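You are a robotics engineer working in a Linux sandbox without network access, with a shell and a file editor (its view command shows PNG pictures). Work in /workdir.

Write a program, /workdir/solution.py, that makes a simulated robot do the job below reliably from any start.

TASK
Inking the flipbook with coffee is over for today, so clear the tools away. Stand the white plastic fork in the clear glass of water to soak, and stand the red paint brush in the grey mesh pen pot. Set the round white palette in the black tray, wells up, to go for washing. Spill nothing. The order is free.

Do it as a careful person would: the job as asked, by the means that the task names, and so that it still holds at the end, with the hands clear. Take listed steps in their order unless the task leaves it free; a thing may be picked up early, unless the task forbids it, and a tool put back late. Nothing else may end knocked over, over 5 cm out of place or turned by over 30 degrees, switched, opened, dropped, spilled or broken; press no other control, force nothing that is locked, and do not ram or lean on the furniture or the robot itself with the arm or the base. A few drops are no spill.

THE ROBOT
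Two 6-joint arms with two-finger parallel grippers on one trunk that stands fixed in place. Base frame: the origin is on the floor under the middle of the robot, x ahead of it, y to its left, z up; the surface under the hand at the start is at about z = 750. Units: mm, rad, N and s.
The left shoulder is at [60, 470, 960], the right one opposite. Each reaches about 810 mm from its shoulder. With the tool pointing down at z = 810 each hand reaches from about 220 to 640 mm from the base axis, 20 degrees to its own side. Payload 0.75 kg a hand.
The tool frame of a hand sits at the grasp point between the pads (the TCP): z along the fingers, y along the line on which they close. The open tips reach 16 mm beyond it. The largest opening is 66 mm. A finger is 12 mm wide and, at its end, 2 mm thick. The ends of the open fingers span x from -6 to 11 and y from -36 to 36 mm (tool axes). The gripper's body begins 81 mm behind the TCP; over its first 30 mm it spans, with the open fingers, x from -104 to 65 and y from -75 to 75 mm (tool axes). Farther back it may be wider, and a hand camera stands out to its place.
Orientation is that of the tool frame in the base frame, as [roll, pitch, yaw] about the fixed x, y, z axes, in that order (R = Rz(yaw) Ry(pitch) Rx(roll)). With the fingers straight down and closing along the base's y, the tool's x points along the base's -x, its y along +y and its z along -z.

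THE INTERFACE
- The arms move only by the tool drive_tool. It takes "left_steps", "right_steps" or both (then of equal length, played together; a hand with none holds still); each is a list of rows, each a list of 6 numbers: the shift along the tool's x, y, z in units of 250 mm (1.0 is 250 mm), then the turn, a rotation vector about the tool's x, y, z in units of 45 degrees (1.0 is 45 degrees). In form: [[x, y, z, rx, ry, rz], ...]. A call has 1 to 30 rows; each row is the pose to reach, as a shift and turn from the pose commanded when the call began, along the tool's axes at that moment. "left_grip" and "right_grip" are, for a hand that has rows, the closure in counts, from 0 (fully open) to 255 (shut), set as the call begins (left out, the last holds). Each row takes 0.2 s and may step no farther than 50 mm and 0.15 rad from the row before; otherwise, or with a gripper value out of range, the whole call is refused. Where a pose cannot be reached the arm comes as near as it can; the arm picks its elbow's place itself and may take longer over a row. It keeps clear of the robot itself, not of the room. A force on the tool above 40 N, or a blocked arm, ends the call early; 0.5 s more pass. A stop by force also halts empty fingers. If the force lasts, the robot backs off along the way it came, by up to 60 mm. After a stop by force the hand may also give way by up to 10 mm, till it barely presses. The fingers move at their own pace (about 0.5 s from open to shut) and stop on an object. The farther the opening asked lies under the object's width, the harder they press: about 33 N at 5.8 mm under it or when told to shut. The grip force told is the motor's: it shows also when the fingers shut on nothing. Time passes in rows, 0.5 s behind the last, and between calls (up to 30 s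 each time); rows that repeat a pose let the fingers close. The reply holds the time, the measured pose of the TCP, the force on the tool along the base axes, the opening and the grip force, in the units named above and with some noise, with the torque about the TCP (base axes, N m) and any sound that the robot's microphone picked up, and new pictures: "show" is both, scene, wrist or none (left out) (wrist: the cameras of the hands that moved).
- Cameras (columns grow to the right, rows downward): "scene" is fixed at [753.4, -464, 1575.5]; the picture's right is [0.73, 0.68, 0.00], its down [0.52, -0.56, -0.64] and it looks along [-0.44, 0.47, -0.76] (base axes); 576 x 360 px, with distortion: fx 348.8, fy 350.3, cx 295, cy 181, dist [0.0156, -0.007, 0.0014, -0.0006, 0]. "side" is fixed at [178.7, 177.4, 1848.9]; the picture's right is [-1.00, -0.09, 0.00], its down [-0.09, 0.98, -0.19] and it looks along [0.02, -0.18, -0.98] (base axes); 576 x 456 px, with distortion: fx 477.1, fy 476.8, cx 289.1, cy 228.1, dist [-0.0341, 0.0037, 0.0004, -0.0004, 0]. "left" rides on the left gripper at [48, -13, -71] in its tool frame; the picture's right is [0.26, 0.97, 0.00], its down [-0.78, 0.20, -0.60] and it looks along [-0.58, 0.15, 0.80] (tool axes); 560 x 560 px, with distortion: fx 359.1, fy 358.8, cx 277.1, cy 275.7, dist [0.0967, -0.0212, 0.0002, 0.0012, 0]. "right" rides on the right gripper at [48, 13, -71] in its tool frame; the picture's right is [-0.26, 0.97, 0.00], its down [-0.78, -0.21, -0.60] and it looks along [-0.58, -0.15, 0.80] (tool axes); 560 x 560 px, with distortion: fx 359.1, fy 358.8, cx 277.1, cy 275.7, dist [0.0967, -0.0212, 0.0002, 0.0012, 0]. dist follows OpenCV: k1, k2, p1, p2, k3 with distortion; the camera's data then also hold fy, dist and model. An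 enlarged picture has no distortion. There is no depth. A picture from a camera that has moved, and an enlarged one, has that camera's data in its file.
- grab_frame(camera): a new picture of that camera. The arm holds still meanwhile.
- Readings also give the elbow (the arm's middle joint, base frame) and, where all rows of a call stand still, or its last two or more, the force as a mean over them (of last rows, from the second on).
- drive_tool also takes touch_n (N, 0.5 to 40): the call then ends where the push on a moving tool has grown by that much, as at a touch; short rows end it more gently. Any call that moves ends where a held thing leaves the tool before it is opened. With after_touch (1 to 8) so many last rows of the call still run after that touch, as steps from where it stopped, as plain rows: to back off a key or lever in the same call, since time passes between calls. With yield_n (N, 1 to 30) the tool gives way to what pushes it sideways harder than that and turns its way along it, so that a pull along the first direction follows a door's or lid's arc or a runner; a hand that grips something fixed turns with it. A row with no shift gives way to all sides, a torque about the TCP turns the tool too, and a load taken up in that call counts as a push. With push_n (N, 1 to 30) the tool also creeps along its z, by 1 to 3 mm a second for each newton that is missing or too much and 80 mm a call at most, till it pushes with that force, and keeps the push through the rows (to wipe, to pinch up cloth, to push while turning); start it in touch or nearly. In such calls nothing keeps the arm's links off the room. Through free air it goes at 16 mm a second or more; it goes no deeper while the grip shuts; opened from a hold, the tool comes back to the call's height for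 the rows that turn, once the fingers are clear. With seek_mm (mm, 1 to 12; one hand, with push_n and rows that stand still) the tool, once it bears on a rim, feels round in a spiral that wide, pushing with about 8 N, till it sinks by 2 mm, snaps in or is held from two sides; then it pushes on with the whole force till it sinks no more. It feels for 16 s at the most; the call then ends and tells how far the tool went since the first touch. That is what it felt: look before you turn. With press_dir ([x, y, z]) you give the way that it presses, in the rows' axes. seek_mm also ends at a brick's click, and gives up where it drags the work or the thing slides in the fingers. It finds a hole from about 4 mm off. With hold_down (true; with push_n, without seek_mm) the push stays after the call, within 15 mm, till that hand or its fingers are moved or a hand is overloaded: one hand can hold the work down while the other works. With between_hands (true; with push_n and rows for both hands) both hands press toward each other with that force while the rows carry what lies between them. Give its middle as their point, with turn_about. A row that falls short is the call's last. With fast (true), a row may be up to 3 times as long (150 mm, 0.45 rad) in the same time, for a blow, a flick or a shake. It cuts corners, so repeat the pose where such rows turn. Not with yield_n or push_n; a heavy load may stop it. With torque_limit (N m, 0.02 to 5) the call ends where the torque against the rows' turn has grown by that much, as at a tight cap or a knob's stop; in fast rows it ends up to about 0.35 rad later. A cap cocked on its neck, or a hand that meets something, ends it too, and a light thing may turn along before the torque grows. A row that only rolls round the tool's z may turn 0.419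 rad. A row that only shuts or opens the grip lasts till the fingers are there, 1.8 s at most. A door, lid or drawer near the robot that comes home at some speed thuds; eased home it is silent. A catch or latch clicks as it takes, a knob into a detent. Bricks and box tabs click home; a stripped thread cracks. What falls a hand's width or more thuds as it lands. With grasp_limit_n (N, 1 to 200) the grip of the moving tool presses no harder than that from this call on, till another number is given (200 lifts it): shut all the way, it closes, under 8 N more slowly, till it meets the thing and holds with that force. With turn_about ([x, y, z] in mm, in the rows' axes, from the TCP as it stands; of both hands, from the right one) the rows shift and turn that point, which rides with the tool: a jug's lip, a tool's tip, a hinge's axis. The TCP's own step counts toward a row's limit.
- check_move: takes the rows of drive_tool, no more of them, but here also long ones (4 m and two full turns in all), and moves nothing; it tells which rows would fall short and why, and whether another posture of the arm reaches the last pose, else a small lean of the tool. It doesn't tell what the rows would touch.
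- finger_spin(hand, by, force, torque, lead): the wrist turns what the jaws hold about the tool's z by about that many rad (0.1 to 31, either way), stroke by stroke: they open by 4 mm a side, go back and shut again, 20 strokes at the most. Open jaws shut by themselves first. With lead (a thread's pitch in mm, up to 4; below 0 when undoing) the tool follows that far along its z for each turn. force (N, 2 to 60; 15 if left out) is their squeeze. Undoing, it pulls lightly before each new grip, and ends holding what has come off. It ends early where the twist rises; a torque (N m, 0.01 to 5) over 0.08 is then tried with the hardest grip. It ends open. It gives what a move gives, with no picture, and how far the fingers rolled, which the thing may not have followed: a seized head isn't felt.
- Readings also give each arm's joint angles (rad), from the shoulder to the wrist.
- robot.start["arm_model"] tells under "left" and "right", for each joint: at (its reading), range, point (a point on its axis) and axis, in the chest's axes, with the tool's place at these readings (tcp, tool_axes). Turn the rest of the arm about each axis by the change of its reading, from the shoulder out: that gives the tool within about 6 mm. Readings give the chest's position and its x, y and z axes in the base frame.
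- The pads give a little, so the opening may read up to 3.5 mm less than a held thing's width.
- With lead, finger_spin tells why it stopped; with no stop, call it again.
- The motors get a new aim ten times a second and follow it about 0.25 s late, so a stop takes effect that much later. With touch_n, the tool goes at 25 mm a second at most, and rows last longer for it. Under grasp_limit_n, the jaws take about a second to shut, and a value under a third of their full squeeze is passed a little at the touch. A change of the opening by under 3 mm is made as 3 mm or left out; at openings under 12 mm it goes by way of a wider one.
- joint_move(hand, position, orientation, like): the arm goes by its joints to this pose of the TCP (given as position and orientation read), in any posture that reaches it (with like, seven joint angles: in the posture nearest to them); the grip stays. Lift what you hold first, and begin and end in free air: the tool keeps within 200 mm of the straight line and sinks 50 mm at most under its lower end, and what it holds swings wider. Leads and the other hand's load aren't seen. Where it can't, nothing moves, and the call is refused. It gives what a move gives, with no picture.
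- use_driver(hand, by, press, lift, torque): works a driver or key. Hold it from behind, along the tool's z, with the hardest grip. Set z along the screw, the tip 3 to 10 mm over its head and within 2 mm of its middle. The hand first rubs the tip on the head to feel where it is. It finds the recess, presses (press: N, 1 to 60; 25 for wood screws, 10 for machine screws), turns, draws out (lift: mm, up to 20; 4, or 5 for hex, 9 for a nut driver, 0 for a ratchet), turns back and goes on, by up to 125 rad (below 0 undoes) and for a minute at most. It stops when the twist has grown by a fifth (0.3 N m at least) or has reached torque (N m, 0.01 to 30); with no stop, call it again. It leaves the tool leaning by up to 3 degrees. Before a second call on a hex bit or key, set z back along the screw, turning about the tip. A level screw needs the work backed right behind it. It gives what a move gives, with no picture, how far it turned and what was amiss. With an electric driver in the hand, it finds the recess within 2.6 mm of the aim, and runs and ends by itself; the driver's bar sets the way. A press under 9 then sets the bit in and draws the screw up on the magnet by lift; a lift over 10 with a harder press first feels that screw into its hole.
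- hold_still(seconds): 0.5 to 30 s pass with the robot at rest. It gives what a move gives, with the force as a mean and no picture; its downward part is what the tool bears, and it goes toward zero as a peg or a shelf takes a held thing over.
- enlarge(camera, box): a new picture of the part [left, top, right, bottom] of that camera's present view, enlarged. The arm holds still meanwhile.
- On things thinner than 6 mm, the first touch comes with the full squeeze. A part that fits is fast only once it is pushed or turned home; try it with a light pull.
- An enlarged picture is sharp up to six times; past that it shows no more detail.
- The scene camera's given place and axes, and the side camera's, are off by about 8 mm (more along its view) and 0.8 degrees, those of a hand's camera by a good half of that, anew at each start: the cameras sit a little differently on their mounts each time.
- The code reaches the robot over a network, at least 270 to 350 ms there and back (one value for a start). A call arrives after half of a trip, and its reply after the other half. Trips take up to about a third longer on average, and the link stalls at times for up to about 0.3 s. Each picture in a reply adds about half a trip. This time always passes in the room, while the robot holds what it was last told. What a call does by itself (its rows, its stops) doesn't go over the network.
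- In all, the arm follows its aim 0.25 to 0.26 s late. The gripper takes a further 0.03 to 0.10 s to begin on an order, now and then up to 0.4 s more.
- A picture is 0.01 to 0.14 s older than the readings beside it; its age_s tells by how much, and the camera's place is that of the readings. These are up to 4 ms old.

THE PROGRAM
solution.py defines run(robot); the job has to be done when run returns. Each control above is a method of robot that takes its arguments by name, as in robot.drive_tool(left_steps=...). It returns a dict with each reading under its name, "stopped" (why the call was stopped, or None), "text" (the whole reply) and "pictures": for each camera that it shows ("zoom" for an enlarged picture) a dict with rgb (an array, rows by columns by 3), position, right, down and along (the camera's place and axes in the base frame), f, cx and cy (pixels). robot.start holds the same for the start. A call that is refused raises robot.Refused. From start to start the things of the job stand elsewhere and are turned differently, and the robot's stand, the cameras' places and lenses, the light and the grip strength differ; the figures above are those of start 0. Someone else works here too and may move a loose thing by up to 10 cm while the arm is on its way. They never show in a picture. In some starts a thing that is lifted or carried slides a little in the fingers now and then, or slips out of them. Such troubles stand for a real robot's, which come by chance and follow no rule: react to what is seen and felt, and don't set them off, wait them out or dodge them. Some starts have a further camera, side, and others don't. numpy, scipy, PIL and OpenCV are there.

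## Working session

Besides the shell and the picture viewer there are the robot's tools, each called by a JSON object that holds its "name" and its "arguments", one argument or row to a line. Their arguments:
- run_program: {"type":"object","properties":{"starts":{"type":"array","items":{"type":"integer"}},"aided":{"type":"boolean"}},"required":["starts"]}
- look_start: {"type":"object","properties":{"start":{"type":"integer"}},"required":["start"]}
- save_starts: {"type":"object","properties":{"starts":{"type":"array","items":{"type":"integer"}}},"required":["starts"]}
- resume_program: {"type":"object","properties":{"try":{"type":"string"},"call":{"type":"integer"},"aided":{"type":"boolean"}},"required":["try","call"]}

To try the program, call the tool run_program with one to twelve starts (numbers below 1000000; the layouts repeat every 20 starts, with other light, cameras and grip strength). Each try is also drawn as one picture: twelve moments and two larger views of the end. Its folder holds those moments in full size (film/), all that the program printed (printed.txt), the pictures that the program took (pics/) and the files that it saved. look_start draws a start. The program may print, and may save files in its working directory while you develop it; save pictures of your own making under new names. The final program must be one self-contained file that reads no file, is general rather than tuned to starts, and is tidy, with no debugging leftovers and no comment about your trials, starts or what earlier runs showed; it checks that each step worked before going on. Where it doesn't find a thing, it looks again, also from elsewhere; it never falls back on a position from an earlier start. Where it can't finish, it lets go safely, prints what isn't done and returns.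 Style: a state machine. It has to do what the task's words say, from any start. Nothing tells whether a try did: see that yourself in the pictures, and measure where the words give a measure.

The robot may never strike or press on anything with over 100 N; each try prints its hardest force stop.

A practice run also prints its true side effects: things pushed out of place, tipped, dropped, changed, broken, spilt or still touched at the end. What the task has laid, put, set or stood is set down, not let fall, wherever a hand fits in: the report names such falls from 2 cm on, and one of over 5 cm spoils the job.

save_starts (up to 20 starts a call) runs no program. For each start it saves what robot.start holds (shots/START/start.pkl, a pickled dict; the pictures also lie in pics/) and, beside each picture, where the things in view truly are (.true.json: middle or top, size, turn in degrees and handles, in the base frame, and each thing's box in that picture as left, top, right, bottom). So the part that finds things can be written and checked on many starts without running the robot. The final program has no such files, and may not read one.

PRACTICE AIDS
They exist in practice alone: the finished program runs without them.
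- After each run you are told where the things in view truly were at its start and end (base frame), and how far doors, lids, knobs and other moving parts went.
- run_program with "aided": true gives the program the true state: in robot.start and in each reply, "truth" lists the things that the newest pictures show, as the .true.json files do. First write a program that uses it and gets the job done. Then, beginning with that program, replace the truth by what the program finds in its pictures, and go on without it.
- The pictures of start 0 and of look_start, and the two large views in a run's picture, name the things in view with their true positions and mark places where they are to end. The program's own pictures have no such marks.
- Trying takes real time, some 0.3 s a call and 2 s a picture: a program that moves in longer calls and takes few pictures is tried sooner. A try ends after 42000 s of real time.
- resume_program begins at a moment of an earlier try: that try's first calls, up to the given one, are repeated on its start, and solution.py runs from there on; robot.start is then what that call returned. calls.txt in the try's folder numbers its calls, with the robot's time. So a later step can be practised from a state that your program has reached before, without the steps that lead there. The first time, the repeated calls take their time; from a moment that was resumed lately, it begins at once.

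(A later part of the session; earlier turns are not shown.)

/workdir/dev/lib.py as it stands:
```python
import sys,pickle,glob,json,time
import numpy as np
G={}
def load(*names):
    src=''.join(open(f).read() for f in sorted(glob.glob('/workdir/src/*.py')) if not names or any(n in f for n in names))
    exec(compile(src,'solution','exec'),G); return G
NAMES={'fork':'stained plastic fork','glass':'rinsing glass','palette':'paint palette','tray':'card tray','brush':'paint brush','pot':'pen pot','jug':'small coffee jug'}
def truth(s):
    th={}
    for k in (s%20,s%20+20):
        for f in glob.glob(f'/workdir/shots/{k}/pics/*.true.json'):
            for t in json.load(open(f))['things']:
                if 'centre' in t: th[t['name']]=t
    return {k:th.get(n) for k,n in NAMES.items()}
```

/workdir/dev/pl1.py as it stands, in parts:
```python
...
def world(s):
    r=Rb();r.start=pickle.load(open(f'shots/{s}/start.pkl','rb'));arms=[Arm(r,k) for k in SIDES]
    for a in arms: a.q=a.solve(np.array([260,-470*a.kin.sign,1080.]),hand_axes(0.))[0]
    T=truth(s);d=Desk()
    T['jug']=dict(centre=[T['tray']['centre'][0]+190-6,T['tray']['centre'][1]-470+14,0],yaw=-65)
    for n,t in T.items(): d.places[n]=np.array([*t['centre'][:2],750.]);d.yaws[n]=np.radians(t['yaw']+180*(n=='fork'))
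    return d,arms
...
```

```bash
cd /workdir && sed -i "s/t\['yaw'\]+180\*(n=='fork'))/t['yaw']+180*(n=='fork')+90*(n=='tray'))/" dev/pl1.py && python dev/pl1.py
```

```text
 0 | f 1.3 r p20 a  0 cl 20 drop 0.8 y190 cl 57/22 | b 2.6 r p20 a  0 cl  4 drop 0.3 y350 cl 34/ 7 0.2s
 1 | f 3.1 r p 4 a  0 cl  6 drop 0.3 y320 cl 55/22 | b 2.5 r p20 a  0 cl  4 drop 0.2 y340 cl 54/ 7 | 3.7 r p37 s-1 y 70 drop 2.3 [  0. -15.] y 70 0.2s
 2 | f 2.0 l p 4 a  0 cl 16 drop 0.6 y 90 cl 25/22 | b 0.4 r p20 a  0 cl 55 drop 0.1 y320 cl114/ 7 | 2.5 l p37 s 1 y310 drop 0.4 [-28.   0.] y120 0.3s
 3 | f 1.3 r p12 a  0 cl 32 drop 0.9 y200 cl 64/22 | b 1.2 r p 4 a  0 cl 17 drop 0.1 y310 cl 85/ 7 0.1s
 4 | f 1.9 r p20 a  0 cl  7 drop 0.3 y160 cl 48/22 | b 1.4 r p20 a  0 cl 10 drop 0.2 y330 cl 55/ 7 0.2s
 5 | f 2.7 l p 4 a  0 cl  6 drop 0.4 y 30 cl 34/22 | b 1.7 r p 4 a  0 cl 26 drop 0.2 y310 cl 56/ 7 | 0.9 l p22 s 1 y300 drop 0.3 [-28.   0.] y110 0.7s
 6 | f 5.1 r p28 a -8 cl  4 drop 0.5 y280 cl 45/23 | b 1.7 r p 4 a  0 cl 51 drop 0.4 y340 cl 37/ 7 | 2.4 l p37 s 1 y300 drop 0.4 [-28.   0.] y120 0.3s
 7 | f 3.7 r p28 a  8 cl  4 drop 0.3 y320 cl 58/23 | b 0.5 r p20 a  0 cl 32 drop 0.3 y350 cl 55/ 7 0.2s
 8 | f 1.8 l p 4 a  0 cl 18 drop 0.6 y 30 cl 28/22 | b 0.8 r p20 a  0 cl 19 drop 0.2 y160 cl 54/ 7 | 2.1 l p37 s 1 y300 drop 0.5 [-28.   0.] y110 0.4s
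 9 | f 1.7 l p12 a  0 cl 10 drop 0.4 y 70 cl 37/22 | b 1.6 r p 4 a  0 cl 15 drop 0.2 y320 cl 47/ 7 | 1.7 l p30 s 1 y290 drop 0.5 [-28.   0.] y110 0.4s
10 | f inf l p20 a  0 cl  2 drop 0.3 y 90 cl 59/22 | b 1.9 r p 4 a  0 cl  9 drop 0.1 y310 cl 68/ 7 0.2s
11 | f 1.5 l p 4 a  0 cl 18 drop 0.4 y 50 cl 55/22 | b 1.4 r p28 a  0 cl 18 drop 0.3 y100 cl 40/ 8 | 2.4 l p37 s 1 y310 drop 0.5 [-28.   0.] y110 0.3s
12 | f 0.5 r p20 a  0 cl 52 drop 0.3 y320 cl 82/22 | b 0.4 r p20 a  0 cl 70 drop 0.2 y350 cl 35/ 7 0.2s
13 | f 2.4 l p 4 a  0 cl 16 drop 0.8 y 80 cl 28/22 | b 1.0 r p12 a  0 cl 29 drop 0.4 y320 cl 28/ 7 0.2s
14 | f 1.9 r p12 a  0 cl  8 drop 0.3 y330 cl 48/22 | b 2.6 r p28 a  0 cl  7 drop 0.2 y140 cl 51/ 8 0.2s
15 | f 2.5 l p 4 a -8 cl 14 drop 0.3 y 20 cl 35/22 | b 0.6 r p20 a  0 cl 31 drop 0.1 y330 cl 59/ 7 | 1.6 l p30 s 1 y300 drop 0.4 [-28.   0.] y110 0.5s
16 | f 3.9 r p20 a  0 cl  2 drop 0.4 y290 cl 38/22 | b 1.3 r p20 a  0 cl 42 drop 0.2 y170 cl 52/ 7 | 2.0 l p37 s 1 y300 drop 0.4 [-28.   0.] y120 0.3s
17 | f 0.8 r p20 a  0 cl 19 drop 0.2 y340 cl 70/22 | b 0.8 r p20 a  0 cl 19 drop 0.2 y320 cl 41/ 7 | 2.1 r p22 s-1 y 60 drop 1.5 [-28.   0.] y100 0.2s
18 | f inf l p20 a  0 cl -8 drop 0.2 y180 cl 87/22 | b 1.2 r p 4 a  0 cl 40 drop 0.2 y320 cl 73/ 7 | 1.0 l p22 s 1 y310 drop 0.3 [-28.   0.] y110 0.5s
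19 | f 2.5 r p20 a  0 cl 11 drop 1.3 y190 cl 58/22 | b 0.8 r p20 a  0 cl 19 drop 0.2 y330 cl 58/ 7 | 2.3 l p30 s 1 y310 drop 0.5 [-28.   0.] y110 0.4s
```

```bash
cd /workdir && cat dev/xtools.py && sed -n '/^class X/,$p' solution.py | tail -45 && cat runs/011*/printed.txt | cut -c1-220 | head -40; cat dev/ev2.py; ls runs; ls runs/011*/ runs/011*/pics | head -40
```

```text
import pickle
np.set_printoptions(precision=1,suppress=True,linewidth=200)
class X:
    def __init__(s,robot,E={}):
        s.robot=robot; s.arm={k:Arm(robot,k) for k in SIDES}; s.log=[]; s.off={k:np.zeros(3) for k in SIDES}
        for k,(w,d) in E.items(): s.arm[k].skew=np.radians(w); s.off[k]=np.array(d,float)
    def say(s,a,tag,goal=None):
        r=a.reply
        print(tag,'t',r['time'],a.place+s.off[a.side],'' if goal is None else a.place+s.off[a.side]-goal,'F',np.array(r[a.side+'_ft_force']),'w',a.width,r[a.side+'_grip_force'],(r['stopped'] or '')[:90],r.get('sound',''))
    def go(s,a,p,R):
        q,room=a.solve(np.array(p,float)-s.off[a.side],R); assert room>-0.12,(room,q); a.swing(q); s.say(a,'go',p)
    def snap(s,cam,box=None):
        r=s.robot.grab_frame(camera=cam) if box is None else s.robot.enlarge(camera=cam,box=[int(b) for b in box])
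        p=list(r['pictures'].values())[0]
        s.log.append(dict(cam=cam,box=box,pic=p,read={k:v for a in s.arm.values() for k,v in a.reply.items() if k.startswith(a.side)},truth=r.get('truth')))
        return r
    def zoom(s,cam,X,h=48):
        p=s.robot.start['pictures'][cam];d=np.asarray(X,float)-p['position'];z=d@p['along']
        u=np.array([p['cx']+p['f']*(d@p['right'])/z,p['cy']+p['f']*(d@p['down'])/z])
        return s.snap(cam,[max(0,u[0]-h),max(0,u[1]-h),min(575,u[0]+h),min(p['rgb'].shape[0]-1,u[1]+h)])
    def thing(s,r,name):
        for t in r['truth']:
            if t['name']==name and 'centre' in t: return t
    def save(s): pickle.dump(dict(start=s.robot.start,log=s.log),open('log.pkl','wb'))
        r=s.robot.grab_frame(camera=cam) if box is None else s.robot.enlarge(camera=cam,box=[int(b) for b in box])
        p=list(r['pictures'].values())[0]
        s.log.append(dict(cam=cam,box=box,pic=p,read={k:v for a in s.arm.values() for k,v in a.reply.items() if k.startswith(a.side)},truth=r.get('truth')))
        return r
    def zoom(s,cam,X,h=48):
        p=s.robot.start['pictures'][cam];d=np.asarray(X,float)-p['position'];z=d@p['along']
        u=np.array([p['cx']+p['f']*(d@p['right'])/z,p['cy']+p['f']*(d@p['down'])/z])
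        return s.snap(cam,[max(0,u[0]-h),max(0,u[1]-h),min(575,u[0]+h),min(p['rgb'].shape[0]-1,u[1]+h)])
    def thing(s,r,name):
        for t in r['truth']:
            if t['name']==name and 'centre' in t: return t
    def save(s): pickle.dump(dict(start=s.robot.start,log=s.log),open('log.pkl','wb'))

def run(robot):
    x=X(robot,{'right':([-3.3,-.6,3.8],[4,-1,0.])})
    L,a=x.arm['left'],x.arm['right']; off=x.off['right']; rad=np.radians
    x.go(L,[260,470,1080],hand_axes(0.))
    name='paint brush'
    t=x.thing(robot.start,name)
    for along,pitch,force,lift in((114,20,200,0),(104,20,200,0),(114,0,200,0),(114,20,8,0),(114,35,200,0),(114,20,200,1.5),(120,10,200,0),(108,10,200,0)):
        c=np.array(t['centre']); yaw=t['yaw']
        pitch=rad(pitch); R=hand_axes(rad(yaw),pitch); d=heading(rad(yaw))
        g=c-d*(along-92.5); pad=np.array([1,0,13.]); low=16*np.cos(pitch)+6*np.sin(pitch)
        p=(g-R@pad)*[1,1,0]
        q,room=a.solve(p+[0,0,860]-off,R); a.swing(q); a.grip(30)
        a.settle(p+[0,0,765+low]-off,R)
        a.glide(p+[0,0,742+low]-off,R,step=3,free=False); z=a.place[2]
        a.glide(p+[0,0,z+lift]-off,R,free=False)
        a.grip(0,force); w0=a.width; z0=a.place[2]
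        t0=x.thing(x.snap('right'),name)
        a.glide(p+[0,0,z+25]-off,R,step=5); a.glide(p+[0,0,880]-off,R)
        t1=x.thing(x.snap('right'),name); w1=a.width
        a.glide(p+[0,0,900]-off,R);a.glide(p+[0,0,880]-off,R)
        t2=x.thing(x.zoom('scene',g+[0,0,100],60),name)
        print(along,round(np.degrees(pitch)),force,lift,'z',round(z0-low,1),'w',w0,w1,a.width,a.reply['right_grip_force'],[(u['centre'],u['tilt'],u['yaw']) if u else None for u in(t0,t1,t2)],a.place+off)
        a.glide(p+[0,0,z+20]-off,R);a.glide(p+[0,0,z+1]-off,R,step=4,free=False); a.grip(30); a.glide(p+[0,0,860]-off,R,step=8)
        t=x.thing(x.snap('right'),name)
    a.grip(66)
    for opening in(66,0):
        a.grip(opening)
        for yaw in(0,-90):
            x.go(a,[400,-50,950],hand_axes(rad(yaw)))
            if yaw==0 and opening==66: x.go(L,[400,230,1100],hand_axes(rad(-90),rad(30)))
            x.snap('left'); x.zoom('scene',[400,-50,1020],75)
    x.save()
go t 11.6 [ 259.   472.5 1080.4] [-1.   2.5  0.4] F [11.2 -1.6  6.5] w 66.0 0.1  
114 20 200 0 z 750.2 w 6.4 0.0 0.0 21.1 [([470.0, -262.0, 754.0], 1, -89.0), ([468.0, -250.0, 753.0], 1, -90.0), ([468.0, -250.0, 753.0], 1, -90.0)] [ 470.4 -234.8  881.2]
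104 20 200 0 z 749.8 w 6.2 6.2 6.2 27.5 [([469.0, -249.0, 753.0], 1, -90.0), ([467.0, -250.0, 865.0], 9, -91.0), ([470.0, -248.0, 866.0], 9, -90.0)] [ 470.6 -233.   881.6]
114 0 200 0 z 751.5 w 6.4 6.4 6.4 26.8 [([466.0, -250.0, 754.0], 1, -88.0), ([466.0, -251.0, 864.0], 1, -89.0), ([468.0, -250.0, 866.0], 1, -89.0)] [ 470.  -228.   880.5]
114 20 8 0 z 749.4 w 6.7 6.7 6.7 16.1 [([465.0, -252.0, 753.0], 1, -88.0), ([460.0, -251.0, 867.0], 1, -89.0), ([463.0, -251.0, 869.0], 1, -88.0)] [ 463.3 -226.8  881.6]
114 35 200 0 z 748.8 w 6.4 6.4 6.4 26.7 [([462.0, -253.0, 754.0], 1, -88.0), ([459.0, -255.0, 868.0], 1, -89.0), ([462.0, -253.0, 869.0], 2, -89.0)] [ 461.3 -225.2  880.2]
114 20 200 1.5 z 750.5 w 6.4 6.4 6.4 27.1 [([458.0, -254.0, 753.0], 1, -87.0), ([459.0, -255.0, 866.0], 2, -88.0), ([460.0, -253.0, 871.0], 2, -88.0)] [ 460.1 -226.9  885.2]
120 10 200 0 z 750.5 w 6.2 6.2 6.2 27.1 [([459.0, -254.0, 754.0], 1, -86.0), ([458.0, -252.0, 865.0], 1, -87.0), ([463.0, -252.0, 870.0], 1, -87.0)] [ 462.4 -224.   883.2]
108 10 200 0 z 750.5 w 6.4 6.4 6.4 27.2 [([455.0, -254.0, 753.0], 1, -84.0), ([456.0, -257.0, 864.0], 1, -85.0), ([457.0, -254.0, 867.0], 1, -85.0)] [ 457.7 -236.6  881.5]
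go t 275.8 [399.8 -49.4 947.3] [-0.2  0.6 -2.7] F [-17.1 -21.1  -6.3] w 65.5 0.1  
go t 281.2 [ 396.9  224.5 1094. ] [-3.1 -5.5 -6. ] F [-11.4   6.1  -6.1] w 66.0 0.0  
go t 287.4 [396.7 -48.9 948.9] [-3.3  1.1 -1.1] F [ 6.2  7.6 -2. ] w 65.5 0.0  
go t 295.4 [402.9 -48.7 956.7] [2.9 1.3 6.7] F [10.9 12.4  0.2] w 0.0 21.4  
go t 301.5 [400.4 -53.4 948.8] [ 0.4 -3.4 -1.2] F [ 3.1  3.9 -2.6] w 0.0 22.0  
from lib import *
g=load('10_','15_','20_'); globals().update(g)
import truepose
np.set_printoptions(precision=1,suppress=True,linewidth=200)
def wrist(e):
    s=e['cam'];v=View.of(e['pic']);p=np.array(e['read'][s+'_position']);R=Rotation.from_euler('xyz',e['read'][s+'_orientation']).as_matrix()
    for f in hand_parts(e['read'][s+'_width'])[:2]:
        v.hide(np.vstack([f+d for d in 2.0*np.vstack([np.eye(3),-np.eye(3)])])@R.T+p)
    return v,p,R
if __name__=='__main__':
  ims=[]
  for s in (0,1,2,3,5,6,7,8,9,10):
    D=pickle.load(open(f'runs/010_start{s}/log.pkl','rb'));L=D['log'];T=truth(s);c=np.array(T['palette']['centre'][:2]);line=''
    for e in L[10:]:
        v,p,R=wrist(e);r=SHAPES['palette'].search(v,c-150,c+150)
        line+=' | %.2f v%.2f %4.0f %4.0f'%(r[0][0],r[0][1],*(r[0][2:4]-c)) if r else ' | none'
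        if e is L[12] or e is L[10] and s<2:
            im=(255*(v.rgb[...,::-1].clip(0,255)/255)**.5).astype(np.uint8);im[v.seen==0,2]=160;ims.append(cv2.resize(im,None,fx=.6,fy=.6))
    print(s,line)
  cv2.imwrite('dev/g.png',np.vstack([np.hstack(ims[:6]),np.hstack(ims[6:])]))
003_start4
004_start4
005_start4
006_start24
007_start4
008_start4
009_start4
010_start0
010_start1
010_start10
010_start2
010_start3
010_start5
010_start6
010_start7
010_start8
010_start9
011_start4
runs/011_start4/:
calls.txt
film
film.png
log.pkl
pics
printed.txt
solution.py

runs/011_start4/pics:
000_left.json
000_left.png
000_right.json
000_right.png
000_scene.json
000_scene.png
000_side.json
000_side.png
012_right.json
012_right.png
016_right.json
016_right.png
020_zoom.json
020_zoom.png
027_right.json
027_right.png
036_right.json
036_right.png
040_right.json
040_right.png
043_zoom.json
043_zoom.png
050_right.json
050_right.png
060_right.json
060_right.png
064_right.json
064_right.png
067_zoom.json
067_zoom.png
```

```bash
cd /workdir && ls runs/009_start4/pics/*.png | xargs -n1 basename | tr '\n' ' '; cat dev/grid.py; grep -n "stopped\|grab_frame\|enlarge" runs/009_start4/calls.txt | head -30 | cut -c1-150; sed -n 20,40p runs/011_start4/calls.txt | cut -c1-250
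```

```text
000_left.png 000_right.png 000_scene.png 000_side.png 008_right.png 011_right.png 016_zoom.png 020_right.png 024_right.png 030_right.png 031_zoom.png 035_zoom.png 037_zoom.png 041_zoom.png 042_right.png 048_right.png 051_right.png 056_zoom.png 060_right.png 065_right.png 071_right.png 072_zoom.png 076_zoom.png 078_zoom.png 082_zoom.png 083_right.png import sys,numpy as np,cv2,os
out=sys.argv[1]; cols=int(sys.argv[2]); sc=float(sys.argv[3])
ims=[]
for f in sys.argv[4:]:
    im=cv2.imread(f)
    if sc!=1: im=cv2.resize(im,None,fx=sc,fy=sc,interpolation=cv2.INTER_AREA)
    cv2.putText(im,os.path.basename(f)[:-4],(5,16),0,0.5,(0,255,0),1)
    ims.append(im)
H=max(i.shape[0] for i in ims);W=max(i.shape[1] for i in ims)
rows=(len(ims)+cols-1)//cols
M=np.zeros((H*rows,W*cols,3),np.uint8)
for k,im in enumerate(ims):
    M[k//cols*H:k//cols*H+im.shape[0],k%cols*W:k%cols*W+im.shape[1]]=im
cv2.imwrite(out,M)
6:6 21.8 s grab_frame
8:8 24.1 s grab_frame
12:12 30.4 s enlarge
15:15 36.2 s grab_frame
18:18 45.6 s grab_frame
23:23 52.5 s grab_frame
24:24 53.0 s enlarge
27:27 59.1 s enlarge
29:29 61.2 s enlarge
32:32 65.8 s enlarge
33:33 66.3 s grab_frame
37:37 76.1 s grab_frame
39:39 78.4 s grab_frame
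43:43 84.4 s enlarge
46:46 90.2 s grab_frame
49:49 103.0 s grab_frame
54:54 109.7 s grab_frame
55:55 110.2 s enlarge
58:58 116.8 s enlarge
60:60 118.9 s enlarge
63:63 123.5 s enlarge
64:64 124.0 s grab_frame
20 46.0 s grab_frame
21 47.4 s drive_tool
22 48.8 s drive_tool
23 51.0 s drive_tool
24 53.7 s drive_tool
25 55.0 s drive_tool
26 56.6 s drive_tool
27 56.9 s grab_frame
28 59.1 s drive_tool
29 61.6 s drive_tool
30 61.9 s grab_frame
31 63.6 s drive_tool
32 65.0 s drive_tool
33 65.3 s enlarge
34 67.9 s drive_tool
35 69.9 s drive_tool
36 71.6 s drive_tool
37 75.0 s drive_tool
38 75.3 s grab_frame
39 78.2 s drive_tool
40 79.6 s drive_tool
```

```bash
cd /workdir && P=runs/009_start4/pics; python dev/grid.py dev/g.png 4 0.7 $P/008_right.png $P/011_right.png $P/020_right.png $P/024_right.png $P/030_right.png $P/042_right.png runs/011_start4/pics/036_right.png runs/011_start4/pics/060_right.png
```

```text
(no output)
```

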